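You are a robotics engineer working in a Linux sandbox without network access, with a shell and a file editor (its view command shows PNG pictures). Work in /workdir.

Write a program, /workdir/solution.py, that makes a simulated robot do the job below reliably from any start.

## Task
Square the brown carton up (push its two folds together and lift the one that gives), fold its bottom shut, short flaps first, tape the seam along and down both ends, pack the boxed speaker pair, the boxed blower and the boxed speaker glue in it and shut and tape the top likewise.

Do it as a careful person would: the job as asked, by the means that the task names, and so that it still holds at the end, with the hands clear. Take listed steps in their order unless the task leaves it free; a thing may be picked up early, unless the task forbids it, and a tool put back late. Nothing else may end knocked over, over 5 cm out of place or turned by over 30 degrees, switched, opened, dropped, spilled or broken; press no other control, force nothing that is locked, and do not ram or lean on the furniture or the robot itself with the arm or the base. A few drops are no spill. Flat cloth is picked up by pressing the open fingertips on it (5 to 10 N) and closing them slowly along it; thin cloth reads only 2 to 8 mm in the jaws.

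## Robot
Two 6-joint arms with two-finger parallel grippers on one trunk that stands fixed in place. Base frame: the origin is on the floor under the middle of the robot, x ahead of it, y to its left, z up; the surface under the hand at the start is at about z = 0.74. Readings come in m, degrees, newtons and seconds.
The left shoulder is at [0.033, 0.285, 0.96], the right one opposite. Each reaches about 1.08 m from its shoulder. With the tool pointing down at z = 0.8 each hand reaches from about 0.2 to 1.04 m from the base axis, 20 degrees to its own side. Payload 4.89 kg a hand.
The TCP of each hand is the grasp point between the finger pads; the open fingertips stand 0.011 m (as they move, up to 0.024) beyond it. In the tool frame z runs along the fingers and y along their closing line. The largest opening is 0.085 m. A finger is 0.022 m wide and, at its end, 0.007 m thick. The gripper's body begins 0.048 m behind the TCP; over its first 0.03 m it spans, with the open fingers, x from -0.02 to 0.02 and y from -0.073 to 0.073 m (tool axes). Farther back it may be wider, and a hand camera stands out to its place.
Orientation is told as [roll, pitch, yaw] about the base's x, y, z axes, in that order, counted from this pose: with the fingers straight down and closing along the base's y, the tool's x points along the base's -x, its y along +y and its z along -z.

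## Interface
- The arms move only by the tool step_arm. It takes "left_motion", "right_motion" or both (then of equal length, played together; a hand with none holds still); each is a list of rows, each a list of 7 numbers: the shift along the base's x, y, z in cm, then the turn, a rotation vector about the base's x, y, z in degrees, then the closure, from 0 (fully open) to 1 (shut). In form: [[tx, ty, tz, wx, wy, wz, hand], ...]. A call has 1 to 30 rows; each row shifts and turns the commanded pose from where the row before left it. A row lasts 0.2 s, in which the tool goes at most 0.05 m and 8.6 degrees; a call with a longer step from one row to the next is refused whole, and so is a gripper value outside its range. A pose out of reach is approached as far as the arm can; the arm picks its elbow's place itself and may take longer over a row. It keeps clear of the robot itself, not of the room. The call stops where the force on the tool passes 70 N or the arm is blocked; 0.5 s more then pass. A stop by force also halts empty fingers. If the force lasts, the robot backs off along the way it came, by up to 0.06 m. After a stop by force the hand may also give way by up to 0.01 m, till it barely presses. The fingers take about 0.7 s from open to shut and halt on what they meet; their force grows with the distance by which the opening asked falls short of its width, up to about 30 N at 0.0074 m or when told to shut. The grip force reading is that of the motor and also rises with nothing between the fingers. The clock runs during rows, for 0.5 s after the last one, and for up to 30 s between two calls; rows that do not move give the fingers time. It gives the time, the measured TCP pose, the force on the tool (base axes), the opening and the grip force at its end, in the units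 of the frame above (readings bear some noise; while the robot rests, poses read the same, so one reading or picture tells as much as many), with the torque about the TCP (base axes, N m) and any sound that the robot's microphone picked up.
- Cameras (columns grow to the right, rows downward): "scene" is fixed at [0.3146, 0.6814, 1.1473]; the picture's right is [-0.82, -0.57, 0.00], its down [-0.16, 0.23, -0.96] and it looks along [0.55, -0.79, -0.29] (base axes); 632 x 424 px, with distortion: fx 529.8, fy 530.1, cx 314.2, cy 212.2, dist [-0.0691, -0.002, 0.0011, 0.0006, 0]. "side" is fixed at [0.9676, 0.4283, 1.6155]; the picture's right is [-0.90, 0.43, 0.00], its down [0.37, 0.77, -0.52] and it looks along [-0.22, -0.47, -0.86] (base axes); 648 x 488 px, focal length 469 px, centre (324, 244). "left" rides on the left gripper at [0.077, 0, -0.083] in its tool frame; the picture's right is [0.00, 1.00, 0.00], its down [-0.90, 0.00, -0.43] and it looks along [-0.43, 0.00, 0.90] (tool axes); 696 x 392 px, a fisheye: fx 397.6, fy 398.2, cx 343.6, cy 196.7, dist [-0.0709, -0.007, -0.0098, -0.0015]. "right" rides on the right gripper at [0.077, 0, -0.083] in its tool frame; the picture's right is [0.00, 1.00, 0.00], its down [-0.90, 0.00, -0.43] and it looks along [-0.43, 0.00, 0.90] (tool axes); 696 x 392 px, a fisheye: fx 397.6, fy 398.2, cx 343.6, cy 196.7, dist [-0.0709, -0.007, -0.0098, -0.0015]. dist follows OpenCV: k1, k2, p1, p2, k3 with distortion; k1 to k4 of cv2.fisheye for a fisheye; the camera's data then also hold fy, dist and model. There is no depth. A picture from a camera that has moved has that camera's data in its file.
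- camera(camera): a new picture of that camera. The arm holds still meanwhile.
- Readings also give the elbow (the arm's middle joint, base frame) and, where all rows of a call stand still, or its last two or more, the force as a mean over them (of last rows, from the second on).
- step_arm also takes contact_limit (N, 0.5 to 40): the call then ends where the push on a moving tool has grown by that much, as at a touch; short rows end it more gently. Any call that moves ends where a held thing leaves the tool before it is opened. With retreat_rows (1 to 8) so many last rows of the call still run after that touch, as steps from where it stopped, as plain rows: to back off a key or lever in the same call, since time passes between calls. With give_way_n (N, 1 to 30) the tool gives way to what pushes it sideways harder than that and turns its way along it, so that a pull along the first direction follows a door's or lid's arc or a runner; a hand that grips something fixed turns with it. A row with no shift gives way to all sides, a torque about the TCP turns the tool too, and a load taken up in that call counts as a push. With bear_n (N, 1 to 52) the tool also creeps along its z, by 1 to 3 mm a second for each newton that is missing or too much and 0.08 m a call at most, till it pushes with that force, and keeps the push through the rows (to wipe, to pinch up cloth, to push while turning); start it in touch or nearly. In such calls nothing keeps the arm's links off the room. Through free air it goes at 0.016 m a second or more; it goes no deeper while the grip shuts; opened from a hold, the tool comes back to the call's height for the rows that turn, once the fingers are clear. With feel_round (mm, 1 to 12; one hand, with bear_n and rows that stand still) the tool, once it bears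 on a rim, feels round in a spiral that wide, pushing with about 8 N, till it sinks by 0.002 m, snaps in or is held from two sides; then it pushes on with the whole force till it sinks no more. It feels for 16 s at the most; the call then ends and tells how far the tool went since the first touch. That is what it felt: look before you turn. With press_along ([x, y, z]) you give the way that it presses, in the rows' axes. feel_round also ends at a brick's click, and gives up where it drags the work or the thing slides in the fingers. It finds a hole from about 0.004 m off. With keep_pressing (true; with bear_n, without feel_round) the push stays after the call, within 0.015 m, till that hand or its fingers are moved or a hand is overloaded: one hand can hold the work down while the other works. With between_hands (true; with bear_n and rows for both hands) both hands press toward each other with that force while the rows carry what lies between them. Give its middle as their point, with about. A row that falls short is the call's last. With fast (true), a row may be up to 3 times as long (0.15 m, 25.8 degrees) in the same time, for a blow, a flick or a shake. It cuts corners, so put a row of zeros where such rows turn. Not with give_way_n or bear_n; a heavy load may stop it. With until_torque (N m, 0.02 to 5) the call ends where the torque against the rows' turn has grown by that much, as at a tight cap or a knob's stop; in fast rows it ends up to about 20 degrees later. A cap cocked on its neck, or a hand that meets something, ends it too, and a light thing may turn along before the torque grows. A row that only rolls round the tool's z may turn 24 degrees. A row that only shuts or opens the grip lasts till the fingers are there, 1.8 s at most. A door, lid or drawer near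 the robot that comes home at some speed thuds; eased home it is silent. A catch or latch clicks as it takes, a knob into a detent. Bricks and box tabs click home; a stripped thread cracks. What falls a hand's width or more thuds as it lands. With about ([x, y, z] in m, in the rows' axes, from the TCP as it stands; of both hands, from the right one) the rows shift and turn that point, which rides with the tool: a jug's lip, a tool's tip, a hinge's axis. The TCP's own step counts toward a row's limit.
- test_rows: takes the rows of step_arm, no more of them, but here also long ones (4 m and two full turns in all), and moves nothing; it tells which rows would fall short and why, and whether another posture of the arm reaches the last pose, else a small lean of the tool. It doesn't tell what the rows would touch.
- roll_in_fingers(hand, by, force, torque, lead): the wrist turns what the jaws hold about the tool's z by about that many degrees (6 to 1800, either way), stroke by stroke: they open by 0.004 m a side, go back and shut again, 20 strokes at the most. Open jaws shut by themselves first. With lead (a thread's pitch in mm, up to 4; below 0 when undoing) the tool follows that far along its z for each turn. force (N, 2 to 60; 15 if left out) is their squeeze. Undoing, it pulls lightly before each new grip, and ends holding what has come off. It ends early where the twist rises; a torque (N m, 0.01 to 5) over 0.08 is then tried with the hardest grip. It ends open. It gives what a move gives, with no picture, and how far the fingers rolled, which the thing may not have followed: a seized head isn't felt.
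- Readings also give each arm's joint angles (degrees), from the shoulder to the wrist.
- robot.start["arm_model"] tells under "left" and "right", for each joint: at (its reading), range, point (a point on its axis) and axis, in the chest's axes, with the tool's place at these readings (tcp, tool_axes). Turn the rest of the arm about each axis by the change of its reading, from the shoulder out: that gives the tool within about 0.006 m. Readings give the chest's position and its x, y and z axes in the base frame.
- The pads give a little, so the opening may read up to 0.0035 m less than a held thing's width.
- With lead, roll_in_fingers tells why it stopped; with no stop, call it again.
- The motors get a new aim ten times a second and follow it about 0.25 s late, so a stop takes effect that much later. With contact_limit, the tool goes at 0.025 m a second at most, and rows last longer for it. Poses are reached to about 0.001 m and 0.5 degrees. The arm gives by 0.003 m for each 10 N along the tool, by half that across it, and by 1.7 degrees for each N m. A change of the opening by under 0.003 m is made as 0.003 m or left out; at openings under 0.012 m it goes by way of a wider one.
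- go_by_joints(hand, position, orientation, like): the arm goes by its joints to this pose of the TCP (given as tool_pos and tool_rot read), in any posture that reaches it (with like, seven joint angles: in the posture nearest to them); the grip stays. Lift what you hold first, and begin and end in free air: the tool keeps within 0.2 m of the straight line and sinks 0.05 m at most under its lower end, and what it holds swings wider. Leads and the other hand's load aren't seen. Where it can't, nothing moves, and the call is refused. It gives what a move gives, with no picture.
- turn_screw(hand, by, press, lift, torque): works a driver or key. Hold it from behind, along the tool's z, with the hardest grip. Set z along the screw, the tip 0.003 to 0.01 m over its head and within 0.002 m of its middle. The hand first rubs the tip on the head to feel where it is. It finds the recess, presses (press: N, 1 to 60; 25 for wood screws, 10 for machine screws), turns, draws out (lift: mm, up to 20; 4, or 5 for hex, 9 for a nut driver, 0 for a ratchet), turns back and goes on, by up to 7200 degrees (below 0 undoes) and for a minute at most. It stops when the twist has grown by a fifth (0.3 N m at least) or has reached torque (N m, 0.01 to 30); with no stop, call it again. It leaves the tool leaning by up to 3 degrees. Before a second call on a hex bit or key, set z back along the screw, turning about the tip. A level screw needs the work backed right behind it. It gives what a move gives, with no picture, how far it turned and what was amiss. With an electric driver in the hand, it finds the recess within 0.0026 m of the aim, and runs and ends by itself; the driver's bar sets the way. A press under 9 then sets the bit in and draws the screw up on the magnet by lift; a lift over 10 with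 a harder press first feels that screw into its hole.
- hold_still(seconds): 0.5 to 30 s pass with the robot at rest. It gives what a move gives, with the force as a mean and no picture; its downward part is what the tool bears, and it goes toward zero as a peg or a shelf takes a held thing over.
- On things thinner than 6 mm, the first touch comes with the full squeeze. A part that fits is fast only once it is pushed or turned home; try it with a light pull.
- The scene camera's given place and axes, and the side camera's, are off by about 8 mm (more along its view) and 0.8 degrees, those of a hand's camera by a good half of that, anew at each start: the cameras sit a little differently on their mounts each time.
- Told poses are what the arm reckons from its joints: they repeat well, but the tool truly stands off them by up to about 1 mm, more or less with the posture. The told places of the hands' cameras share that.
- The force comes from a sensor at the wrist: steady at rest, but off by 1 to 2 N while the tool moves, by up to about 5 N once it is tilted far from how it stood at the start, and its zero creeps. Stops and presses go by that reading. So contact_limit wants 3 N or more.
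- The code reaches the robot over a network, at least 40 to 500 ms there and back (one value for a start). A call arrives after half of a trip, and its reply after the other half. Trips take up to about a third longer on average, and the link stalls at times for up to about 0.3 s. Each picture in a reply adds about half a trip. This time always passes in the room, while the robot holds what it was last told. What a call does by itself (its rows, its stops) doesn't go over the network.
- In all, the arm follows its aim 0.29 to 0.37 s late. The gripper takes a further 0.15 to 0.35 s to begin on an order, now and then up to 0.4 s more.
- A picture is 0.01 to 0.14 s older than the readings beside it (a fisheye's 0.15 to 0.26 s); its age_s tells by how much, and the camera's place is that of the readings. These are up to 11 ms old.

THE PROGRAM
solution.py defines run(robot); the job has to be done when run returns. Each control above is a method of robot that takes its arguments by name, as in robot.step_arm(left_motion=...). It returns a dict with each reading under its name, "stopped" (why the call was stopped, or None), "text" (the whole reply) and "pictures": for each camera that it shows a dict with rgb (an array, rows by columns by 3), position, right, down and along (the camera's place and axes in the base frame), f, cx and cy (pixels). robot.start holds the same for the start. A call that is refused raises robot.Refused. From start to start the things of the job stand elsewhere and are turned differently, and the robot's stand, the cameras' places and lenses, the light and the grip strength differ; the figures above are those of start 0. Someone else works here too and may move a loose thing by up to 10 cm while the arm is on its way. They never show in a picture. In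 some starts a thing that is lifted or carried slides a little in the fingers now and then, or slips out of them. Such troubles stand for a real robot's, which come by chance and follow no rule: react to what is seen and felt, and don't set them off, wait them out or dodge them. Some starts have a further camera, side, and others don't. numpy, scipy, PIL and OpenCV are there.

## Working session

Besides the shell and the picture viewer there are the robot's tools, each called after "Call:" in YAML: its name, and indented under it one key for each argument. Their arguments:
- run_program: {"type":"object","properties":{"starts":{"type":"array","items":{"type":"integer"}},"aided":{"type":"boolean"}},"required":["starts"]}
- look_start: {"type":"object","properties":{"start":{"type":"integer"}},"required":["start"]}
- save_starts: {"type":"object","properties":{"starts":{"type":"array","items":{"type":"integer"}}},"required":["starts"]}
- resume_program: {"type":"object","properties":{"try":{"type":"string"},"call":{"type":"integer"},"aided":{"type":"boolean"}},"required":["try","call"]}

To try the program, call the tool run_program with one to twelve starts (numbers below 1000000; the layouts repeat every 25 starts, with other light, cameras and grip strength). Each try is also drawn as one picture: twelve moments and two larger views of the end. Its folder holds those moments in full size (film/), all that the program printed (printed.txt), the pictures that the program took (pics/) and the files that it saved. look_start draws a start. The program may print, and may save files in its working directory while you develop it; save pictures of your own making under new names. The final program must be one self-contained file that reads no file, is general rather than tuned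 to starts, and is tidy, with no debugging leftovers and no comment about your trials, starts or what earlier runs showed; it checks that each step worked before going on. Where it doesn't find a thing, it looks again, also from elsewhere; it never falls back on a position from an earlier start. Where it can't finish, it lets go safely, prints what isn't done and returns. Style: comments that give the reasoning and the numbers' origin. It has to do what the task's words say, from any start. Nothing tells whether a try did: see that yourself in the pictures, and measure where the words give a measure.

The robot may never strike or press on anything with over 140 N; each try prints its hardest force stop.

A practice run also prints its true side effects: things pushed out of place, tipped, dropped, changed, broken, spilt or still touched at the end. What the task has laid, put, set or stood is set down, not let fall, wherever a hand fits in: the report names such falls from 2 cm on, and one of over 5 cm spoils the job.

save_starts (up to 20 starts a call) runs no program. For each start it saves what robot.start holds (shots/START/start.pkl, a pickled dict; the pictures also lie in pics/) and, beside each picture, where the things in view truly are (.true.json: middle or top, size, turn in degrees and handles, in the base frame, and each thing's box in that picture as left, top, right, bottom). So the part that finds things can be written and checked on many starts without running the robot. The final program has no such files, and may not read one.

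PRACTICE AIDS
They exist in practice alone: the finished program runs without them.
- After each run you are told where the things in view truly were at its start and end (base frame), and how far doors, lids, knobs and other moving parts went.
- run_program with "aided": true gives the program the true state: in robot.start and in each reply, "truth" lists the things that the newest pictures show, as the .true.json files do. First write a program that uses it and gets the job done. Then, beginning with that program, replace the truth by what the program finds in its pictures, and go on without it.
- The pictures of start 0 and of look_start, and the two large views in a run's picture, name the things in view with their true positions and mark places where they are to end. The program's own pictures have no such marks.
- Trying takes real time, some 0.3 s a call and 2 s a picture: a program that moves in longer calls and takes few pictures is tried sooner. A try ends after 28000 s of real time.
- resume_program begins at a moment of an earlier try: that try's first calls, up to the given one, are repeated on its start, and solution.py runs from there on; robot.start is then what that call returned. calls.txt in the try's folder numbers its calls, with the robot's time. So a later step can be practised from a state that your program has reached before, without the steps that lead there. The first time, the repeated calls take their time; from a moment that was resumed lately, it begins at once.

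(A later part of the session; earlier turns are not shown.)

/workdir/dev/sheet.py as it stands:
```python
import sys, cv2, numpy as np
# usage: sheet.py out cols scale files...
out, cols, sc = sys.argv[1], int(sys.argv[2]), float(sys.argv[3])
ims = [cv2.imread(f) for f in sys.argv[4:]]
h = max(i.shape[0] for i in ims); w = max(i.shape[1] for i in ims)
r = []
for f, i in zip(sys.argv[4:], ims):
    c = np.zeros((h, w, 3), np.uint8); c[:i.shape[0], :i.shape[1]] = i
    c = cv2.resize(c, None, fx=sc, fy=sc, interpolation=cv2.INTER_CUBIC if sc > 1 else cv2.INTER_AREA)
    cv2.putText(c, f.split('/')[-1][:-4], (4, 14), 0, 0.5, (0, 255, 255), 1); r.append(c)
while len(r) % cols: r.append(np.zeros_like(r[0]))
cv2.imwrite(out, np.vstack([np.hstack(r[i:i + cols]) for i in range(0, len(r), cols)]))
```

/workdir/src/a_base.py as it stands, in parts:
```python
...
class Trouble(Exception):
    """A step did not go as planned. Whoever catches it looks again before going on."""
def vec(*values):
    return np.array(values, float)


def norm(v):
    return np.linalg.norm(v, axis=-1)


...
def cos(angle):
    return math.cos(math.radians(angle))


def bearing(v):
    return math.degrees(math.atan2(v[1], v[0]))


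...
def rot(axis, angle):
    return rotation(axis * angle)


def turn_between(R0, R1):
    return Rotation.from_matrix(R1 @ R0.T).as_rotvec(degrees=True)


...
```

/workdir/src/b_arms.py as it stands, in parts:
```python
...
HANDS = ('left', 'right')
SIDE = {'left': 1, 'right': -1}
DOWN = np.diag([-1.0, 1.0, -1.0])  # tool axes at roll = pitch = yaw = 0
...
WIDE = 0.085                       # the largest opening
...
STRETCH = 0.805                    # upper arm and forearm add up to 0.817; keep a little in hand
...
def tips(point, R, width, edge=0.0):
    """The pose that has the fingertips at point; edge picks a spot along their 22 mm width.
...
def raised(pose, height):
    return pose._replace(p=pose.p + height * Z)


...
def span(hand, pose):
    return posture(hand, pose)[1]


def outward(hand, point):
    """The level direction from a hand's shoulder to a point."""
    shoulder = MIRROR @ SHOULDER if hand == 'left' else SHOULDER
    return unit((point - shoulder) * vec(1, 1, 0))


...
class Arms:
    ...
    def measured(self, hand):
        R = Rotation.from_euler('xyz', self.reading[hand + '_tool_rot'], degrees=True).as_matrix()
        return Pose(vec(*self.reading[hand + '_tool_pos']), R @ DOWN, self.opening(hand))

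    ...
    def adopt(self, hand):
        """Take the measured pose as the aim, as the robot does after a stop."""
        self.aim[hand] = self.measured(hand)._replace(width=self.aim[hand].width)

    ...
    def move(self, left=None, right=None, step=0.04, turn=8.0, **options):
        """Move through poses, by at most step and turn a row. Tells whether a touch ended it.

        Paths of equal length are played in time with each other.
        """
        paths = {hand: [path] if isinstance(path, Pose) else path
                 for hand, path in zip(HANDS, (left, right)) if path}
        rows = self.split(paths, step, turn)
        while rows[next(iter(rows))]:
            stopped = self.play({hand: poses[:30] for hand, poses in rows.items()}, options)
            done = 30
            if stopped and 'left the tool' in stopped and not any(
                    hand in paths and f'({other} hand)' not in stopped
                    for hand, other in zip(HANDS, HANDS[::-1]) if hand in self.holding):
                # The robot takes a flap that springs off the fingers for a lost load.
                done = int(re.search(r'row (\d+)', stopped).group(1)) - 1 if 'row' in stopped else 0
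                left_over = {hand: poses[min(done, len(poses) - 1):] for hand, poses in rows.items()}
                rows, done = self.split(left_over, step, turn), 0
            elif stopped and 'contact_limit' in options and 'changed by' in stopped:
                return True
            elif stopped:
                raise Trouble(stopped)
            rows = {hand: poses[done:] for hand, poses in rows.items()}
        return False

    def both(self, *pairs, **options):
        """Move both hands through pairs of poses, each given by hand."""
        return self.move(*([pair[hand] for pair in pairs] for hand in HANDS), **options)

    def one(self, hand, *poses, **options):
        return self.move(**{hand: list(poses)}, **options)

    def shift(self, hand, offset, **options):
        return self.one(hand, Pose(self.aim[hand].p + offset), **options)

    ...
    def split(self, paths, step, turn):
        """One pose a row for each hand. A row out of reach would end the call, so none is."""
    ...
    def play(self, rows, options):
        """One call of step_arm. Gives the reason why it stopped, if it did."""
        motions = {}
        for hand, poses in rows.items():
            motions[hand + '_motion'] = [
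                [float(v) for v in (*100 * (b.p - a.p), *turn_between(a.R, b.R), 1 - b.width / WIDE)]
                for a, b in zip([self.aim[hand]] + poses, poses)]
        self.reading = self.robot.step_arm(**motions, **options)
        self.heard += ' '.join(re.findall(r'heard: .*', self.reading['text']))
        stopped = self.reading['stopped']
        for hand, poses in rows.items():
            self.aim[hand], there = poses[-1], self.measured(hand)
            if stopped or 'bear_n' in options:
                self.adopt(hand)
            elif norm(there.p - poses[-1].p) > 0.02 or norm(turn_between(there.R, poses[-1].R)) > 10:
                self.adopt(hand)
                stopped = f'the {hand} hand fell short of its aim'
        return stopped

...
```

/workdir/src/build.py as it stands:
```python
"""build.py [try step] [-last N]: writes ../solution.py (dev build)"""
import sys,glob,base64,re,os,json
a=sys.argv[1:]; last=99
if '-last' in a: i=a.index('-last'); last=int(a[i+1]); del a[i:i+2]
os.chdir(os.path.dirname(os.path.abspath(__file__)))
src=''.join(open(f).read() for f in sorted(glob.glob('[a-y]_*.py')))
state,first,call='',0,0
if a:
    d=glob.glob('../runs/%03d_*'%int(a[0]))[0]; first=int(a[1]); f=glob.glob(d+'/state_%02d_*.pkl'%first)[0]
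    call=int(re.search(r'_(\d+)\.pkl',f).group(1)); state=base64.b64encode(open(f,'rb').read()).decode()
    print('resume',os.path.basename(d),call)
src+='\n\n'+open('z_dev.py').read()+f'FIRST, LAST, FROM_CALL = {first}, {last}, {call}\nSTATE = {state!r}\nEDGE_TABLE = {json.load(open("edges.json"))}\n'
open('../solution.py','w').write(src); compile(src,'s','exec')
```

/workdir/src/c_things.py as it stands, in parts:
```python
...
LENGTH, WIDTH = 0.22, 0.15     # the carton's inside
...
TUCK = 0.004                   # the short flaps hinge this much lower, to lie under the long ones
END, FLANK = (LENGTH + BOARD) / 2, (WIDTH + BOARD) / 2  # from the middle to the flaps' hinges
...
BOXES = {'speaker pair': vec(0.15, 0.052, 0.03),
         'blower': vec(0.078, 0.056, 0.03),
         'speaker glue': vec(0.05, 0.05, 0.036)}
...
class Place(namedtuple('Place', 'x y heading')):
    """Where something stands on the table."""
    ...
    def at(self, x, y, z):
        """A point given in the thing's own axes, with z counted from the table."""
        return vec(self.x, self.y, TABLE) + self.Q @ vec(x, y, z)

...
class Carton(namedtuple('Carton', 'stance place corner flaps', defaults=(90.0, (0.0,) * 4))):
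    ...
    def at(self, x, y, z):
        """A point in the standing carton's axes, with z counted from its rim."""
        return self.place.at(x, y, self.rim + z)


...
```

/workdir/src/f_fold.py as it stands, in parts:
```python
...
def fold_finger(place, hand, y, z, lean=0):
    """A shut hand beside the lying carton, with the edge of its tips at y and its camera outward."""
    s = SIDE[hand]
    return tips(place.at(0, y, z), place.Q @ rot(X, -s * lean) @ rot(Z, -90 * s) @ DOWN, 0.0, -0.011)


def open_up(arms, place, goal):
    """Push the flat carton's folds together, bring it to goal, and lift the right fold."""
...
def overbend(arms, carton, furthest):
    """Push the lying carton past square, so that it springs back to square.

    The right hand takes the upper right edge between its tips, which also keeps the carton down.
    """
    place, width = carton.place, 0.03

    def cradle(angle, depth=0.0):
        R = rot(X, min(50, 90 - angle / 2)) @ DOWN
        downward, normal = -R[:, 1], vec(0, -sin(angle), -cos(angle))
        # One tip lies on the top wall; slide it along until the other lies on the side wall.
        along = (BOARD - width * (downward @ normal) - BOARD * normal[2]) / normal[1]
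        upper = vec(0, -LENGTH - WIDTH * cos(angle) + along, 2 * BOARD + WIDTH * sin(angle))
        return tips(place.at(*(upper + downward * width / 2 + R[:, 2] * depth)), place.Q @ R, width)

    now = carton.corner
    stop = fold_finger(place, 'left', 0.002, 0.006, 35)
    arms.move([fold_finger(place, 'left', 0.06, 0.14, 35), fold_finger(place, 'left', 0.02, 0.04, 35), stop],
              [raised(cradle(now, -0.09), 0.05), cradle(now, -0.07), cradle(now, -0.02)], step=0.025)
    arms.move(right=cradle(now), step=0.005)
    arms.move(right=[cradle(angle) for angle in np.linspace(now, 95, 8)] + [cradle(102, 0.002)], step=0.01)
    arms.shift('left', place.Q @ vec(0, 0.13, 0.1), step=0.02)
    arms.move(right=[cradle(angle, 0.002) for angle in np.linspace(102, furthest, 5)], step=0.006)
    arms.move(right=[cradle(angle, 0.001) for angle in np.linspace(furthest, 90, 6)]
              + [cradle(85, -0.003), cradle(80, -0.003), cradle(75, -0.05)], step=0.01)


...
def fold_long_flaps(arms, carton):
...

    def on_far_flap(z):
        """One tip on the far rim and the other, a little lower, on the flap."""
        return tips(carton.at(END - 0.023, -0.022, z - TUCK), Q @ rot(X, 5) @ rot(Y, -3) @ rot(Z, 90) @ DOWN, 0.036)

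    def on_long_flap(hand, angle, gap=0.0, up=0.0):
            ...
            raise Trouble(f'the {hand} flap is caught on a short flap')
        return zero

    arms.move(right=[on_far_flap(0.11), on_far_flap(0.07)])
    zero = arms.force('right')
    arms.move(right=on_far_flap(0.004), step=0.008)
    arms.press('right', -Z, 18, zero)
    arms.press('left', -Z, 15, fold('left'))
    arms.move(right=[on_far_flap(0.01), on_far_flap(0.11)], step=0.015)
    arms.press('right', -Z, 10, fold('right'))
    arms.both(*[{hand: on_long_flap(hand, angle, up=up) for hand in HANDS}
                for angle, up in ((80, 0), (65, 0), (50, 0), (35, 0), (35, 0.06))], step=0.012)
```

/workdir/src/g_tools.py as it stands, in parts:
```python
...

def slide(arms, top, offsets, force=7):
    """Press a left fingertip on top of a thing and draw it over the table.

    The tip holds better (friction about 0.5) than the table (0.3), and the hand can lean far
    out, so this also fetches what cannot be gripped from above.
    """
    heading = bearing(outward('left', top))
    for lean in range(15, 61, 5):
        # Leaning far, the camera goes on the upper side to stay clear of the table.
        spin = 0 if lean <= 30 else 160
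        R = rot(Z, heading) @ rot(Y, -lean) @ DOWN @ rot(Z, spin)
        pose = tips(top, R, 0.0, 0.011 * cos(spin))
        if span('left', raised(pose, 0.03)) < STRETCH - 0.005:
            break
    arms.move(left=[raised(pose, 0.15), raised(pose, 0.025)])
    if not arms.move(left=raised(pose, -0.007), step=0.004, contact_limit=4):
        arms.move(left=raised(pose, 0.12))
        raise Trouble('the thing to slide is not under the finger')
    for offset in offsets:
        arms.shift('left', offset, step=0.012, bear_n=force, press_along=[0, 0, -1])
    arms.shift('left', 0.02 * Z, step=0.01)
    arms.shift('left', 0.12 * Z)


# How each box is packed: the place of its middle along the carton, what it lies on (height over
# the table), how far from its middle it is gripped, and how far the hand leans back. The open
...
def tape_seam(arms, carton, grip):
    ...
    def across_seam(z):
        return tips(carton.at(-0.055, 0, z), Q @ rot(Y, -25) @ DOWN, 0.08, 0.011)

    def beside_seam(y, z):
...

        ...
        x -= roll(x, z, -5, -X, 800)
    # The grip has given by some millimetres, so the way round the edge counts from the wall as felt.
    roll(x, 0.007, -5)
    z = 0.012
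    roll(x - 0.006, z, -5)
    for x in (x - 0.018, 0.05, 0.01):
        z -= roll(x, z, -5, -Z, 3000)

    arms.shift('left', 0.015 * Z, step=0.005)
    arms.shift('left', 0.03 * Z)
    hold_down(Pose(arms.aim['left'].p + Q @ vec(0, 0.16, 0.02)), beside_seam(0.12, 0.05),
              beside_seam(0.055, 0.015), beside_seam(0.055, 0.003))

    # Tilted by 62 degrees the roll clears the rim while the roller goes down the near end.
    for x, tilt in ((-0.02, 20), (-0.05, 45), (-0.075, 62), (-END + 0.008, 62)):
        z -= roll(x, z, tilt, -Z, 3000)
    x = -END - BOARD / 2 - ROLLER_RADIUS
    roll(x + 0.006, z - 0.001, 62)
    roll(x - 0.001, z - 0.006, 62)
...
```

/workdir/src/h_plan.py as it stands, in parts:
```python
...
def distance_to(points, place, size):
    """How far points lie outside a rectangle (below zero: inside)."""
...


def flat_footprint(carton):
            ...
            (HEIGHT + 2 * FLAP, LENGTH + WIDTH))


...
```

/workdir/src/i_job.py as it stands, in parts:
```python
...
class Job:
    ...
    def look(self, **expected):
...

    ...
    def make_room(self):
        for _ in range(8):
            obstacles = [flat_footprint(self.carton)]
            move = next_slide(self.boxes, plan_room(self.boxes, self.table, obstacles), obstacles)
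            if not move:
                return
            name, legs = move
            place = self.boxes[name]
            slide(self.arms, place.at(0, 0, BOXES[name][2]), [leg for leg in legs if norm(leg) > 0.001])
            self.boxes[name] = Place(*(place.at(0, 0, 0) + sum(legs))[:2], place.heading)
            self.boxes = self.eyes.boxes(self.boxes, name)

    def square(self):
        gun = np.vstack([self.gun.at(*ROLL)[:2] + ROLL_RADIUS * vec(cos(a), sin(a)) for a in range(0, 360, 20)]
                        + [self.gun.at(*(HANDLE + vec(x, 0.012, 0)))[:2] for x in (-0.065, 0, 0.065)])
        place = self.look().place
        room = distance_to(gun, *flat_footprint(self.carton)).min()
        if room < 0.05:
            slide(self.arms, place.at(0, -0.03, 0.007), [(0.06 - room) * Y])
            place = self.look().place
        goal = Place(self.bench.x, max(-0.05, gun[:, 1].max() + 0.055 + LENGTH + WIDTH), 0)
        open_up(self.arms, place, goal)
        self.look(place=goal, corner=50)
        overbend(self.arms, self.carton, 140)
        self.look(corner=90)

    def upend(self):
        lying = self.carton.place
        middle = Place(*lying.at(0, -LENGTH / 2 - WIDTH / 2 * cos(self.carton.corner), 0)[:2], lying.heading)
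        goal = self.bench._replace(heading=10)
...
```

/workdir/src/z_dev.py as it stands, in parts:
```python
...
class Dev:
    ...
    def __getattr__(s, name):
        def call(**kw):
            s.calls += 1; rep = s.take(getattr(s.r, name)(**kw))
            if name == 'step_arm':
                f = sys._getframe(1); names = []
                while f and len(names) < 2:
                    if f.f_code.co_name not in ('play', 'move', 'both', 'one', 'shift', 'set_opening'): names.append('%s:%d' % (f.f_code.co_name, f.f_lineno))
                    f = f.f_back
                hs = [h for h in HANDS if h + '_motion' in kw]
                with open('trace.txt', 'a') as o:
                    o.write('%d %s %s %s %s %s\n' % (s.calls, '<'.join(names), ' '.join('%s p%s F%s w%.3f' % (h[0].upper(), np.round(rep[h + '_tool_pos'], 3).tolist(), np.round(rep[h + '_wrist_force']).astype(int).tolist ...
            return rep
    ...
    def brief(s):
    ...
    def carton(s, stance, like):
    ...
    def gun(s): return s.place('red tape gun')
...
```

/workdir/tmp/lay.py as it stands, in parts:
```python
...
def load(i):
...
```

Call:
run_program:
  starts: [0,3,7,12]
  aided: true

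```text
start 0: the program ran to its end; ended at 136 s after 79 calls; force stops 1, the hardest at 70 N; side effects: none; picture: runs/048_start0/film.png
truly, at the start (base frame, m): brown carton middle [0.784, -0.113, 0.742], turned -94.0 degrees; boxed speaker pair middle [0.91, 0.213, 0.755], turned -120.0 degrees; brown carton inside top [0.739, -0.11, 0.818], turned -94.0 degrees; boxed blower middle [0.737, 0.059, 0.755], turned 18.0 degrees; boxed speaker glue middle [0.832, 0.089, 0.758], turned -99.0 degrees; brown carton right bottom flap middle [0.688, -0.292, 0.744], turned to -0.0 degrees (shut 90.0, open 0.0); brown carton back bottom flap middle [0.686, -0.257, 0.751], turned to 0.0 degrees (shut 90.0, open 0.0); brown carton back wall middle [0.775, -0.262, 0.751], turned to 178.0 degrees (shut 90.0, open 0.0); brown carton back top flap middle [0.863, -0.268, 0.751], turned to 0.0 degrees (shut 90.0, open 0.0); brown carton front bottom flap middle [0.695, -0.107, 0.742], turned to 0.0 degrees (shut 90.0, open 0.0); brown carton left bottom flap middle [0.701, -0.072, 0.748], turned to 0.0 degrees (shut 90.0, open 0.0); brown carton left wall middle [0.786, -0.078, 0.748], turned to 2.0 degrees (shut 90.0, open 0.0); brown carton front top flap middle [0.873, -0.118, 0.742], turned to 0.0 degrees (shut 90.0, open 0.0); brown carton left top flap middle [0.871, -0.083, 0.748], turned to 0.0 degrees (shut 90.0, open 0.0)
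truly, at the end (base frame, m): brown carton middle [0.735, -0.164, 0.742], turned -90.0 degrees; boxed speaker pair middle [0.929, 0.285, 0.755], turned -120.0 degrees; brown carton inside top [0.691, -0.164, 0.818], turned -90.0 degrees; boxed blower middle [0.711, 0.188, 0.755], turned 18.0 degrees; boxed speaker glue middle [0.821, 0.178, 0.758], turned -99.0 degrees; brown carton left wall middle [0.735, -0.109, 0.795], turned to 41.2 degrees (shut 90.0, open 0.0); brown carton right wall middle [0.736, -0.332, 0.792], turned to 41.2 degrees (shut 90.0, open 0.0); brown carton left top flap middle [0.82, -0.109, 0.795], turned to 0.0 degrees (shut 90.0, open 0.0); brown carton back wall middle [0.736, -0.277, 0.844], turned to 138.8 degrees (shut 90.0, open 0.0); brown carton left bottom flap middle [0.65, -0.11, 0.795], turned to 0.0 degrees (shut 90.0, open 0.0); brown carton right bottom flap middle [0.651, -0.332, 0.792], turned to -0.0 degrees (shut 90.0, open 0.0); brown carton right top flap middle [0.821, -0.331, 0.792], turned to -0.0 degrees (shut 90.0, open 0.0); brown carton back bottom flap middle [0.647, -0.277, 0.844], turned to 0.0 degrees (shut 90.0, open 0.0); brown carton back top flap middle [0.825, -0.276, 0.844], turned to 0.0 degrees (shut 90.0, open 0.0); brown carton front top flap middle [0.824, -0.163, 0.742], turned to 0.0 degrees (shut 90.0, open 0.0); brown carton front bottom flap middle [0.646, -0.164, 0.742], turned to 0.0 degrees (shut 90.0, open 0.0)
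truly, parts that move: brown carton right bottom flap turns from 90 (shut) to 0 (open) degrees: -0 at the start, -0 to -0 on the way, -0 at the end; brown carton back bottom flap turns from 90 (shut) to 0 (open) degrees: 0 at the start, 0 to 0 on the way, 0 at the end; brown carton back wall turns from 90 (shut) to 0 (open) degrees: 178 at the start, 114.2 to 178 on the way, 138.8 at the end; brown carton back top flap turns from 90 (shut) to 0 (open) degrees: 0 at the start, 0 to 0 on the way, 0 at the end; brown carton front bottom flap turns from 90 (shut) to 0 (open) degrees: 0 at the start, 0 to 0 on the way, 0 at the end; brown carton left bottom flap turns from 90 (shut) to 0 (open) degrees: 0 at the start, 0 to 0 on the way, 0 at the end; brown carton left wall turns from 90 (shut) to 0 (open) degrees: 2 at the start, 2 to 65.8 on the way, 41.2 at the end; brown carton front top flap turns from 90 (shut) to 0 (open) degrees: 0 at the start, 0 to 0.1 on the way, 0 at the end
[0] STEP 0 look the table over t=0
[22] STEP 1 make room t=27
[31] speaker pair (0.930 0.290 -120.0) (0.929 0.285 -120.0)
[40] speaker glue (0.820 0.180 -99.0) (0.821 0.178 -99.0)
[49] blower (0.710 0.190 18.0) (0.711 0.188 18.0)
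[49] STEP 2 square the carton up t=76
[53] look (lying (0.792 -0.003 -4.0) 2.0 (0.000 0.000 0.000 0.000))
[78] look (lying (0.735 -0.054 0.000) 41.2 (0.000 0.000 0.000 0.000))
[79] TROUBLE stopped in row 17 (left hand): the force on the tool passed its limit at 70 N (the readings are from after the stop); the commanded pose is now the measured one ((square 964) (overbend 499) (move 207))

start 3: the program ran to its end; ended at 330 s after 155 calls; force stops 0; side effects: spares carton back bottom is still touched; spares carton front bottom is still touched; picture: runs/048_start3/film.png
truly, at the start (base frame, m): brown carton middle [0.795, -0.225, 0.742], turned -90.0 degrees; boxed speaker pair middle [0.978, -0.008, 0.755], turned 20.0 degrees; brown carton inside top [0.75, -0.225, 0.818], turned -90.0 degrees; boxed blower middle [0.757, 0.099, 0.755], turned 148.0 degrees; boxed speaker glue middle [0.656, -0.025, 0.758], turned 168.0 degrees; brown carton back bottom flap middle [0.706, -0.375, 0.751], turned to 0.0 degrees (shut 90.0, open 0.0); brown carton right bottom flap middle [0.71, -0.41, 0.744], turned to -0.0 degrees (shut 90.0, open 0.0); brown carton front bottom flap middle [0.706, -0.225, 0.742], turned to 0.0 degrees (shut 90.0, open 0.0); brown carton left bottom flap middle [0.71, -0.19, 0.748], turned to 0.0 degrees (shut 90.0, open 0.0); brown carton back wall middle [0.795, -0.375, 0.751], turned to 178.0 degrees (shut 90.0, open 0.0); brown carton right wall middle [0.795, -0.41, 0.744], turned to 2.0 degrees (shut 90.0, open 0.0); brown carton left wall middle [0.795, -0.19, 0.748], turned to 2.0 degrees (shut 90.0, open 0.0); brown carton back top flap middle [0.884, -0.375, 0.751], turned to 0.0 degrees (shut 90.0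, open 0.0)
truly, at the end (base frame, m): brown carton middle [0.725, -0.074, 0.866], turned -14.0 degrees; boxed speaker pair middle [0.915, 0.201, 0.755], turned 26.0 degrees; brown carton inside top [0.744, 0.0, 0.911], turned -14.0 degrees; boxed blower middle [0.76, 0.246, 0.755], turned 148.0 degrees; boxed speaker glue middle [0.679, 0.179, 0.758], turned 168.0 degrees; brown carton front bottom flap middle [0.725, -0.073, 0.955], turned to 1.5 degrees (shut 90.0, open 0.0); brown carton right bottom flap middle [0.819, -0.017, 0.914], turned to 89.2 degrees (shut 90.0, open 0.0); brown carton back bottom flap middle [0.76, 0.038, 0.929], turned to 71.7 degrees (shut 90.0, open 0.0); brown carton right wall middle [0.855, -0.028, 0.866], turned to 87.4 degrees (shut 90.0, open 0.0); brown carton left bottom flap middle [0.675, 0.016, 0.911], turned to 93.0 degrees (shut 90.0, open 0.0); brown carton back wall middle [0.769, 0.073, 0.866], turned to 92.6 degrees (shut 90.0, open 0.0); brown carton front top flap middle [0.725, -0.074, 0.778], turned to -0.3 degrees (shut 90.0, open 0.0); brown carton left wall middle [0.638, 0.027, 0.866], turned to 87.4 degrees (shut 90.0, open 0.0); brown carton right top flap middle [0.855, -0.028, 0.782], turned to -0.0 degrees (shut 90.0, open 0.0); brown carton back top flap middle [0.768, 0.072, 0.778], turned to 2.3 degrees (shut 90.0, open 0.0); brown carton left top flap middle [0.638, 0.027, 0.782], turned to 0.0 degrees (shut 90.0, open 0.0)
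truly, parts that move: brown carton back bottom flap turns from 90 (shut) to 0 (open) degrees: 0 at the start, -1.5 to 90.5 on the way, 71.7 at the end; brown carton right bottom flap turns from 90 (shut) to 0 (open) degrees: -0 at the start, -0 to 96.8 on the way, 89.2 at the end; brown carton front bottom flap turns from 90 (shut) to 0 (open) degrees: 0 at the start, -1.5 to 2.1 on the way, 1.5 at the end; brown carton left bottom flap turns from 90 (shut) to 0 (open) degrees: 0 at the start, 0 to 164.5 on the way, 93 at the end; brown carton back wall turns from 90 (shut) to 0 (open) degrees: 178 at the start, 45 to 178 on the way, 92.6 at the end; brown carton right wall turns from 90 (shut) to 0 (open) degrees: 2 at the start, 2 to 135.1 on the way, 87.4 at the end; brown carton left wall turns from 90 (shut) to 0 (open) degrees: 2 at the start, 2 to 135.1 on the way, 87.4 at the end; brown carton back top flap turns from 90 (shut) to 0 (open) degrees: 0 at the start, 0 to 2.5 on the way, 2.3 at the end
[0] STEP 0 look the table over t=0
[22] STEP 1 make room t=30
[31] blower (0.760 0.250 148.0) (0.760 0.246 148.0)
[40] speaker glue (0.680 0.180 168.0) (0.679 0.179 168.0)
[49] speaker pair (0.910 0.210 20.0) (0.915 0.201 26.0)
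[49] STEP 2 square the carton up t=86
[53] look (lying (0.795 -0.115 0.000) 2.0 (0.000 0.000 0.000 0.000))
[78] look (lying (0.720 -0.054 0.000) 41.6 (0.000 0.000 0.000 0.000))
[89] look (lying (0.721 -0.053 0.000) 83.5 (0.000 0.000 0.000 0.000))
[89] STEP 3 stand it on its head t=174
[106] look (upended (0.721 -0.059 -80.0) 89.9 (0.100 -0.000 0.000 0.000))
[115] look (upended (0.720 -0.059 -22.0) 89.3 (0.100 0.300 0.000 0.100))
[115] STEP 4 fold the bottom's short flaps t=229
[119] look (upended (0.720 -0.059 -22.0) 89.3 (0.100 0.300 0.000 0.100))
[127] look (upended (0.723 -0.061 -23.0) 87.3 (-1.5 49.1 -1.5 51.0))
[136] look (upended (0.730 -0.057 -20.0) 87.2 (-0.500 48.8 -1.400 114.9))
[136] STEP 5 fold the bottom's long flaps t=281
[155] TROUBLE the right hand found nothing to press on ((fold_long 982) (fold_long_flaps 621) (press 281))

start 7: the program ran to its end; ended at 80 s after 45 calls; force stops 0; side effects: none; picture: runs/048_start7/film.png
truly, at the start (base frame, m): brown carton middle [0.866, -0.131, 0.742], turned -110.0 degrees; boxed speaker pair middle [0.934, 0.086, 0.755], turned -71.0 degrees; brown carton inside top [0.824, -0.115, 0.818], turned -110.0 degrees; boxed blower middle [0.823, 0.25, 0.755], turned -127.0 degrees; boxed speaker glue middle [1.086, 0.201, 0.758], turned 176.0 degrees; brown carton right bottom flap middle [0.722, -0.275, 0.744], turned to -0.0 degrees (shut 90.0, open 0.0); brown carton back bottom flap middle [0.731, -0.241, 0.751], turned to 0.0 degrees (shut 90.0, open 0.0); brown carton right wall middle [0.802, -0.305, 0.744], turned to 2.0 degrees (shut 90.0, open 0.0); brown carton back wall middle [0.814, -0.272, 0.751], turned to 178.0 degrees (shut 90.0, open 0.0); brown carton front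 bottom flap middle [0.783, -0.1, 0.742], turned to 0.0 degrees (shut 90.0, open 0.0); brown carton left bottom flap middle [0.799, -0.069, 0.748], turned to 0.0 degrees (shut 90.0, open 0.0); brown carton right top flap middle [0.882, -0.334, 0.744], turned to -0.0 degrees (shut 90.0, open 0.0)
truly, at the end (base frame, m): brown carton middle [0.866, -0.131, 0.742], turned -110.0 degrees; boxed speaker pair middle [0.931, 0.332, 0.755], turned -71.0 degrees; brown carton inside top [0.824, -0.115, 0.818], turned -110.0 degrees; boxed blower middle [0.823, 0.25, 0.755], turned -127.0 degrees; boxed speaker glue middle [0.902, 0.19, 0.758], turned 176.0 degrees; brown carton right wall middle [0.802, -0.305, 0.744], turned to 2.0 degrees (shut 90.0, open 0.0); brown carton left bottom flap middle [0.799, -0.069, 0.748], turned to 0.0 degrees (shut 90.0, open 0.0); brown carton left wall middle [0.878, -0.098, 0.748], turned to 2.0 degrees (shut 90.0, open 0.0); brown carton right top flap middle [0.882, -0.334, 0.744], turned to -0.0 degrees (shut 90.0, open 0.0); brown carton back wall middle [0.814, -0.272, 0.751], turned to 178.0 degrees (shut 90.0, open 0.0); brown carton right bottom flap middle [0.722, -0.275, 0.744], turned to -0.0 degrees (shut 90.0, open 0.0); brown carton front bottom flap middle [0.783, -0.1, 0.742], turned to 0.0 degrees (shut 90.0, open 0.0); brown carton back top flap middle [0.898, -0.302, 0.751], turned to 0.0 degrees (shut 90.0, open 0.0); brown carton back bottom flap middle [0.731, -0.241, 0.751], turned to 0.0 degrees (shut 90.0, open 0.0); brown carton left top flap middle [0.958, -0.127, 0.748], turned to 0.0 degrees (shut 90.0, open 0.0); brown carton front top flap middle [0.949, -0.162, 0.742], turned to 0.0 degrees (shut 90.0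, open 0.0)
truly, parts that move: brown carton right bottom flap turns from 90 (shut) to 0 (open) degrees: -0 at the start, -0 to -0 on the way, -0 at the end; brown carton back bottom flap turns from 90 (shut) to 0 (open) degrees: 0 at the start, 0 to 0 on the way, 0 at the end; brown carton right wall turns from 90 (shut) to 0 (open) degrees: 2 at the start, 2 to 2 on the way, 2 at the end; brown carton back wall turns from 90 (shut) to 0 (open) degrees: 178 at the start, 178 to 178 on the way, 178 at the end; brown carton front bottom flap turns from 90 (shut) to 0 (open) degrees: 0 at the start, 0 to 0 on the way, 0 at the end; brown carton left bottom flap turns from 90 (shut) to 0 (open) degrees: 0 at the start, 0 to 0 on the way, 0 at the end; brown carton right top flap turns from 90 (shut) to 0 (open) degrees: -0 at the start, -0 to -0 on the way, -0 at the end; brown carton back top flap turns from 90 (shut) to 0 (open) degrees: 0 at the start, 0 to 0 on the way, 0 at the end
[0] STEP 0 look the table over t=0
[22] STEP 1 make room t=27
[31] speaker pair (0.930 0.340 -71.0) (0.931 0.332 -71.0)
[40] speaker glue (0.900 0.190 176.0) (0.902 0.190 176.0)
[40] STEP 2 square the carton up t=71
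[44] look (lying (0.904 -0.028 -20.0) 2.0 (0.000 0.000 0.000 0.000))
[45] TROUBLE [ 0.91 -0.01  0.77] is too far for the left hand ((square 962) (open_up 457) (both 213) (move 193) (split 234))

start 12: the program ran to its end; ended at 289 s after 155 calls; force stops 0; side effects: spares carton back bottom is still touched; spares carton front bottom is still touched; picture: runs/048_start12/film.png
truly, at the start (base frame, m): brown carton middle [0.808, -0.202, 0.742], turned -79.0 degrees; boxed speaker pair middle [0.749, -0.03, 0.755], turned 180.0 degrees; brown carton inside top [0.764, -0.21, 0.818], turned -79.0 degrees; boxed blower middle [0.903, 0.062, 0.755], turned -156.0 degrees; boxed speaker glue middle [0.869, -0.039, 0.758], turned -95.0 degrees; brown carton back bottom flap middle [0.748, -0.366, 0.751], turned to 0.0 degrees (shut 90.0, open 0.0); brown carton front bottom flap middle [0.721, -0.219, 0.742], turned to 0.0 degrees (shut 90.0, open 0.0); brown carton left bottom flap middle [0.718, -0.183, 0.748], turned to 0.0 degrees (shut 90.0, open 0.0); brown carton back wall middle [0.836, -0.349, 0.751], turned to 178.0 degrees (shut 90.0, open 0.0)
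truly, at the end (base frame, m): brown carton middle [0.711, -0.07, 0.866], turned -14.0 degrees; boxed speaker pair middle [0.731, 0.174, 0.755], turned 177.0 degrees; brown carton inside top [0.73, 0.005, 0.911], turned -14.0 degrees; boxed blower middle [0.921, 0.277, 0.755], turned -156.0 degrees; boxed speaker glue middle [0.812, 0.261, 0.758], turned -95.0 degrees; brown carton front bottom flap middle [0.712, -0.069, 0.955], turned to 1.5 degrees (shut 90.0, open 0.0); brown carton right bottom flap middle [0.805, -0.013, 0.914], turned to 89.2 degrees (shut 90.0, open 0.0); brown carton back bottom flap middle [0.746, 0.042, 0.929], turned to 71.5 degrees (shut 90.0, open 0.0); brown carton right wall middle [0.842, -0.024, 0.866], turned to 87.4 degrees (shut 90.0, open 0.0); brown carton left bottom flap middle [0.661, 0.02, 0.913], turned to 90.1 degrees (shut 90.0, open 0.0); brown carton back wall middle [0.755, 0.077, 0.866], turned to 92.6 degrees (shut 90.0, open 0.0); brown carton front top flap middle [0.711, -0.07, 0.778], turned to -0.1 degrees (shut 90.0, open 0.0); brown carton left wall middle [0.625, 0.031, 0.866], turned to 87.4 degrees (shut 90.0, open 0.0); brown carton right top flap middle [0.842, -0.024, 0.782], turned to -0.0 degrees (shut 90.0, open 0.0); brown carton back top flap middle [0.755, 0.076, 0.778], turned to 2.3 degrees (shut 90.0, open 0.0); brown carton left top flap middle [0.625, 0.031, 0.782], turned to 0.0 degrees (shut 90.0, open 0.0)
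truly, parts that move: brown carton back bottom flap turns from 90 (shut) to 0 (open) degrees: 0 at the start, -1.3 to 90.4 on the way, 71.5 at the end; brown carton front bottom flap turns from 90 (shut) to 0 (open) degrees: 0 at the start, -1.5 to 2.4 on the way, 1.5 at the end; brown carton left bottom flap turns from 90 (shut) to 0 (open) degrees: 0 at the start, 0 to 163.1 on the way, 90.1 at the end; brown carton back wall turns from 90 (shut) to 0 (open) degrees: 178 at the start, 45 to 178 on the way, 92.6 at the end; brown carton back top flap turns from 90 (shut) to 0 (open) degrees: 0 at the start, 0 to 2.6 on the way, 2.3 at the end; brown carton left wall turns from 90 (shut) to 0 (open) degrees: 2 at the start, 2 to 135.1 on the way, 87.4 at the end; brown carton left top flap turns from 90 (shut) to 0 (open) degrees: 0 at the start, 0 to 0 on the way, 0 at the end; brown carton front top flap turns from 90 (shut) to 0 (open) degrees: 0 at the start, -0.2 to 1.8 on the way, -0.1 at the end
[0] STEP 0 look the table over t=0
[22] STEP 1 make room t=24
[31] speaker pair (0.730 0.180 180.0) (0.731 0.174 177.0)
[40] blower (0.920 0.280 -156.0) (0.921 0.277 -156.0)
[49] speaker glue (0.810 0.260 -95.0) (0.812 0.261 -95.0)
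[49] STEP 2 square the carton up t=76
[53] look (lying (0.787 -0.094 11.0) 2.0 (0.000 0.000 0.000 0.000))
[78] look (lying (0.725 -0.054 0.000) 41.3 (0.000 0.000 0.000 0.000))
[89] look (lying (0.726 -0.055 0.000) 83.2 (0.000 0.000 0.000 0.000))
[89] STEP 3 stand it on its head t=153
[105] look (upended (0.727 -0.059 -80.0) 90.0 (0.100 -0.000 0.000 0.000))
[114] look (upended (0.724 -0.060 -21.0) 88.8 (0.100 0.400 0.000 0.300))
[114] STEP 4 fold the bottom's short flaps t=201
[118] look (upended (0.724 -0.060 -21.0) 88.8 (0.100 0.400 0.000 0.300))
[126] look (upended (0.716 -0.058 -23.0) 87.3 (-1.5 49.3 -1.300 48.4))
[135] look (upended (0.718 -0.052 -20.0) 87.3 (-0.700 49.0 -1.300 104.6))
[135] STEP 5 fold the bottom's long flaps t=248
[155] TROUBLE the right hand found nothing to press on ((fold_long 982) (fold_long_flaps 621) (press 281))
```

```bash
cd /workdir && cat > tmp/tr.sh <<'E'
#!/bin/bash
# tr.sh run from to
awk -v a=$2 -v b=$3 '$1>=a && $1<=b' runs/$1/trace.txt | sed 's/ w0.000//g; s/C\[[^ ]* //; s/ t90//; s/<[a-z_]*:[0-9]* / /; s/ t[-0-9]*\/[^ ]*//' | cut -c1-170
E
chmod +x tmp/tr.sh; tmp/tr.sh 048_start0 70 79; echo; tmp/tr.sh 048_start3 128 155; python dev/sheet.py tmp/s.png 2 1 runs/048_start0/film/10* runs/048_start0/film/11* runs/048_start3/film/10* runs/048_start3/film/11*
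```

```text
70 open_up:474 R p[0.735,-0.357,0.89] F[1,-3,2] y-90 t0 a62 b0/-0/0/0  
71 open_up:475 L p[0.734,-0.032,0.767] F[-1,4,-2] y-90 t3 a66 b0/-0/0/0  
72 open_up:477 R p[0.736,-0.371,0.88] F[0,0,0] y-90 t3 a60 b0/-0/0/0  
73 open_up:477 R p[0.735,-0.397,0.856] F[0,0,1] y-90 t3 a46 b0/-0/0/0  
74 open_up:478 L p[0.735,0.008,0.827] F[-2,2,-1] R p[0.735,-0.456,0.936] F[0,0,0] y-90 t0 a41 b0/-0/0/0  
75 shoot:388 L p[0.596,-0.029,1.065] F[-1,1,1] w0.085 R p[0.598,-0.374,1.065] F[0,0,0] w0.085 y-90 t0 a41 b0/-0/0/0  
79 overbend:499 L p[0.735,-0.025,0.766] F[-2,3,2] w0.010 R p[0.735,-0.397,0.866] F[-1,0,0] w0.030 y-90 t0 a41 b0/-0/0/0 stopped in row 17 (left hand): the force on the to

128 crease_near_flap:582 L p[0.636,-0.024,0.998] F[0,0,0] w0.048 y-23 a87 b-2/49/-2/51  
129 crease_near_flap:583 L p[0.636,-0.023,0.909] F[0,-1,4] w0.048 y-23 a87 b-2/49/-2/124  
130 crease_near_flap:585 L p[0.623,-0.018,0.911] F[0,0,-1] w0.011 y-20 a87 b-1/49/-1/164  
131 crease_near_flap:586 L p[0.64,-0.025,0.907] F[-1,0,2] w0.059 y-20 a87 b-0/49/-1/122  
132 crease_near_flap:587 L p[0.64,-0.025,1.038] F[0,0,-1] w0.059 y-20 a87 b-0/49/-1/115  
133 shoot:388 L p[0.653,0.125,1.146] F[0,0,0] w0.085 R p[0.575,-0.194,1.145] F[3,-1,0] w0.085 y-20 a87 b-0/49/-1/115  
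137 fold_long_flaps:615 R p[0.804,-0.11,1.005] F[1,0,0] w0.036 y-20 a87 b-0/49/-1/115  
138 fold_long_flaps:617 R p[0.803,-0.11,0.94] F[0,0,4] w0.037 y-20 a87 b-0/89/-1/94  
139 press:279 R p[0.803,-0.11,0.937] F[0,0,5] w0.037 y-20 a87 b-0/93/-1/93  
140 press:279 R p[0.804,-0.11,0.936] F[0,-1,12] w0.037 y-20 a87 b-0/94/-1/93  
141 press:279 R p[0.804,-0.111,0.936] F[0,-2,15] w0.037 y-20 a87 b-0/95/-1/93  
142 fold:609 L p[0.798,0.034,0.994] F[1,0,1] y-20 a87 b-0/95/-1/93  
143 fold:611 L p[0.773,-0.036,0.953] F[-1,4,6] y-18 a87 b-0/95/79/93  
144 press:279 L p[0.772,-0.036,0.95] F[-1,3,6] y-18 a87 b-0/95/83/93  
145 press:279 L p[0.772,-0.036,0.945] F[-1,2,7] y-18 a87 b-0/95/89/93  
146 press:279 L p[0.772,-0.036,0.943] F[-2,4,11] y-18 a87 b-0/95/90/93  
147 press:279 L p[0.772,-0.036,0.943] F[-2,4,14] y-18 a87 b-0/95/90/93  
148 fold_long_flaps:620 R p[0.803,-0.11,0.957] F[1,0,0] w0.036 y-18 a87 b-0/90/89/93 stopped in row 3 (right hand): the held thing left the tool; 
149 fold_long_flaps:620 R p[0.804,-0.11,1.046] F[1,0,0] w0.036 y-18 a87 b-0/90/88/93  
150 fold:609 R p[0.73,-0.175,0.994] F[4,-2,-1] y-18 a87 b-0/90/88/93  
151 fold:611 R p[0.756,-0.105,0.949] F[3,-5,0] y-15 a87 b2/89/71/93  
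152 press:279 R p[0.755,-0.105,0.946] F[4,-4,0] y-15 a87 b2/89/71/93  
153 press:279 R p[0.756,-0.105,0.94] F[3,-4,0] y-15 a87 b2/89/71/93  
154 press:279 R p[0.756,-0.104,0.935] F[3,-4,-1] y-14 a87 b2/89/72/93  
155 press:279 R p[0.756,-0.104,0.93] F[4,-2,-1] y-14 a87 b2/89/72/93  
```

View /workdir/tmp/s.png

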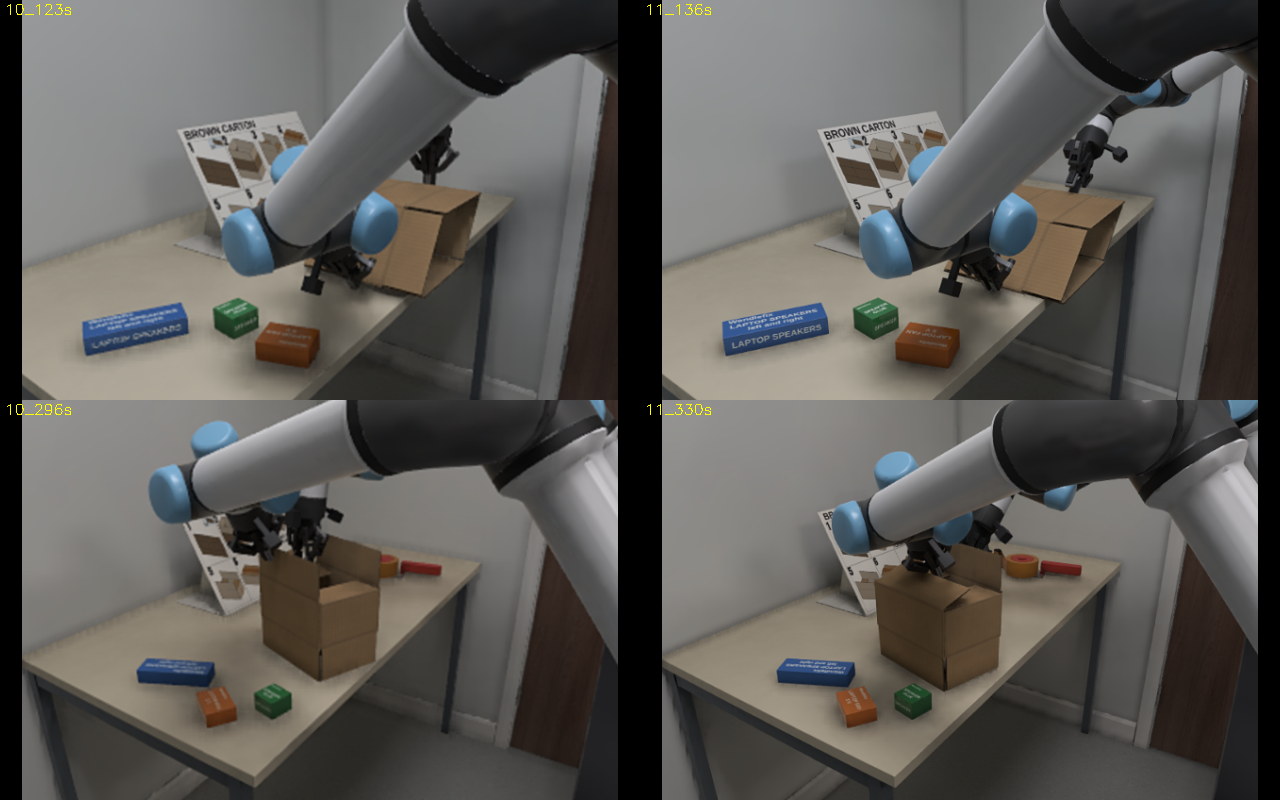

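```bash
cd /workdir && python - <<'E'
p='src/f_fold.py'; s=open(p).read()
s=s.replace("stop = fold_finger(place, 'left', 0.002, 0.006, 35)","stop = fold_finger(place, 'left', 0.002 - 0.01 / math.tan(math.radians(now)), 0.016, 35)")
s=s.replace("""    def on_far_flap(z):
        \"\"\"One tip on the far rim and the other, a little lower, on the flap.\"\"\"
        return tips(carton.at(END - 0.023, -0.022, z - TUCK), Q @ rot(X, 5) @ rot(Y, -3) @ rot(Z, 90) @ DOWN, 0.036)
""","""    def on_far_flap(z, width=0.036):
        \"\"\"One tip on the far rim and the other, a little lower, on the flap.\"\"\"
        return tips(carton.at(END - 0.023, -0.022, z - TUCK), Q @ rot(X, 5) @ rot(Y, -3) @ rot(Z, 90) @ DOWN, width)
""")
s=s.replace("arms.move(right=[on_far_flap(0.01), on_far_flap(0.11)], step=0.015)","arms.move(right=[on_far_flap(0.01, 0.04), on_far_flap(0.11, 0.04)], step=0.015)")
open(p,'w').write(s)

p='src/b_arms.py'; s=open(p).read()
a=s.index("        rows = self.split(paths, step, turn)\n"); b=s.index("    def both(self")
s=s[:a]+'''        rows = self.split(paths, step, turn)
        while rows[next(iter(rows))]:
            idle = {hand: [self.aim[hand]] for hand in HANDS if hand not in rows}
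            stopped, done = self.play({hand: poses[:30] for hand, poses in rows.items()}, options), 30
            lost = re.search(r'row (\\d+)(?: \\((\\w+) hand\\))?: the held thing left', stopped or '')
            if lost and not self.holding & ({lost[2]} if lost[2] else set(rows)):
                # The robot takes a flap that springs off the fingers for a lost load. Go on, and
                # renew the other hand's push, which the stop has ended.
                if idle:
                    self.play(idle, {})
                rest = {hand: poses[min(int(lost[1]), len(poses)) - 1:] for hand, poses in rows.items()}
                rows, done = self.split(rest, step, turn), 0
            elif stopped and 'contact_limit' in options and 'changed by' in stopped:
                return True
            elif stopped:
                raise Trouble(stopped)
            rows = {hand: poses[done:] for hand, poses in rows.items()}
        return False

'''+s[b:]
s=s.replace("""        for hand, poses in rows.items():
            self.aim[hand], there = poses[-1], self.measured(hand)
            if stopped or 'bear_n' in options:
                self.adopt(hand)
            elif norm(there.p - poses[-1].p) > 0.02 or norm(turn_between(there.R, poses[-1].R)) > 10:
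                self.adopt(hand)
                stopped = f'the {hand} hand fell short of its aim'
        return stopped
""","""        self.aim.update({hand: poses[-1] for hand, poses in rows.items()})
        for hand in HANDS:
            aim, there = self.aim[hand], self.measured(hand)
            if self.reading['stopped'] or 'bear_n' in options and hand in rows:
                self.adopt(hand)
            elif norm(there.p - aim.p) > 0.02 or norm(turn_between(there.R, aim.R)) > 10:
                self.adopt(hand)
                stopped = f'the {hand} hand fell short of its aim'
        return stopped
""")
open(p,'w').write(s)

p='src/g_tools.py'; s=open(p).read()
a=s.index("def slide("); b=s.index("# How each box is packed")
s=s[:a]+'''def slide(arms, hand, top, offsets, force=7):
    """Press a fingertip on top of a thing and draw it over the table.

    The tip holds better (friction about 0.5) than the table (0.3), and the hand can lean far
    out, so this also fetches what cannot be gripped from above.
    """
    heading = bearing(outward(hand, top))
    for lean in range(15, 61, 5):
        # Leaning far, the camera goes on the upper side to stay clear of the table.
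        spin = 0 if lean <= 30 else 160 * SIDE[hand]
        R = rot(Z, heading) @ rot(Y, -lean) @ DOWN @ rot(Z, spin)
        pose = tips(top, R, 0.0, 0.011 * cos(spin))
        if span(hand, raised(pose, 0.03)) < STRETCH - 0.005:
            break
    arms.one(hand, raised(pose, 0.15), raised(pose, 0.025))
    if not arms.one(hand, raised(pose, -0.007), step=0.004, contact_limit=4):
        arms.one(hand, raised(pose, 0.12))
        raise Trouble('the thing to slide is not under the finger')
    for offset in offsets:
        arms.shift(hand, offset, step=0.012, bear_n=force, press_along=[0, 0, -1])
    arms.shift(hand, 0.02 * Z, step=0.01)
    arms.shift(hand, 0.12 * Z)


'''+s[b:]
s=s.replace("""    arms.shift('left', 0.015 * Z, step=0.005)
    arms.shift('left', 0.03 * Z)
""","""    arms.move(left=across_seam(0.012)._replace(width=WIDE), step=0.005)
    arms.shift('left', 0.03 * Z)
""")
s=s.replace("""    arms.shift('left', 0.015 * Z, step=0.005)
    arms.move(left=beside_seam(0.17, 0.12))
""","""    arms.move(left=beside_seam(0.055, 0.015)._replace(width=WIDE), step=0.005)
    arms.move(left=beside_seam(0.17, 0.12))
""")
open(p,'w').write(s)

p='src/i_job.py'; s=open(p).read()
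s=s.replace("slide(self.arms, place.at(0, 0, BOXES","slide(self.arms, 'left', place.at(0, 0, BOXES")
a=s.index("        room = distance_to(gun"); b=s.index("        open_up(self.arms")
s=s[:a]+'''        goal = Place(self.bench.x, max(-0.05, gun[:, 1].max() + 0.055 + LENGTH + WIDTH), 0)
        folds = {'left': fold_finger(place, 'left', 0.01, 0.05), 'right': fold_finger(place, 'right', -0.38, 0.05)}
        room = distance_to(gun, *flat_footprint(self.carton)).min()
        if room < 0.05 or any(span(hand, folds[hand]) > STRETCH - 0.005 for hand in HANDS):
            # Pushed at its middle, it slides without turning.
            middle = vec(0, -(LENGTH + WIDTH) / 2, 0.008)
            slide(self.arms, 'right', place.at(*middle), [goal.at(*middle) - place.at(*middle)])
            place = self.look(place=Place(*(goal.at(*middle) - place.Q @ middle)[:2], place.heading)).place
'''+s[b:]
s=s.replace("self.carton, 140)","self.carton, 137)")
open(p,'w').write(s)
p='src/z_dev.py'; s=open(p).read()
s=s.replace("""for h in hs).replace(', ', ','), s.brief()""","""for h in hs).replace(', ', ',') + ''.join(' o%s' % np.round(rep[h + '_wrist_force']).astype(int).tolist() for h in HANDS if h not in hs and norm(vec(*rep[h + '_wrist_force'])) > 3).replace(', ', ','), s.brief()""")
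open(p,'w').write(s)
E
python src/build.py
```

```text
(no output)
```

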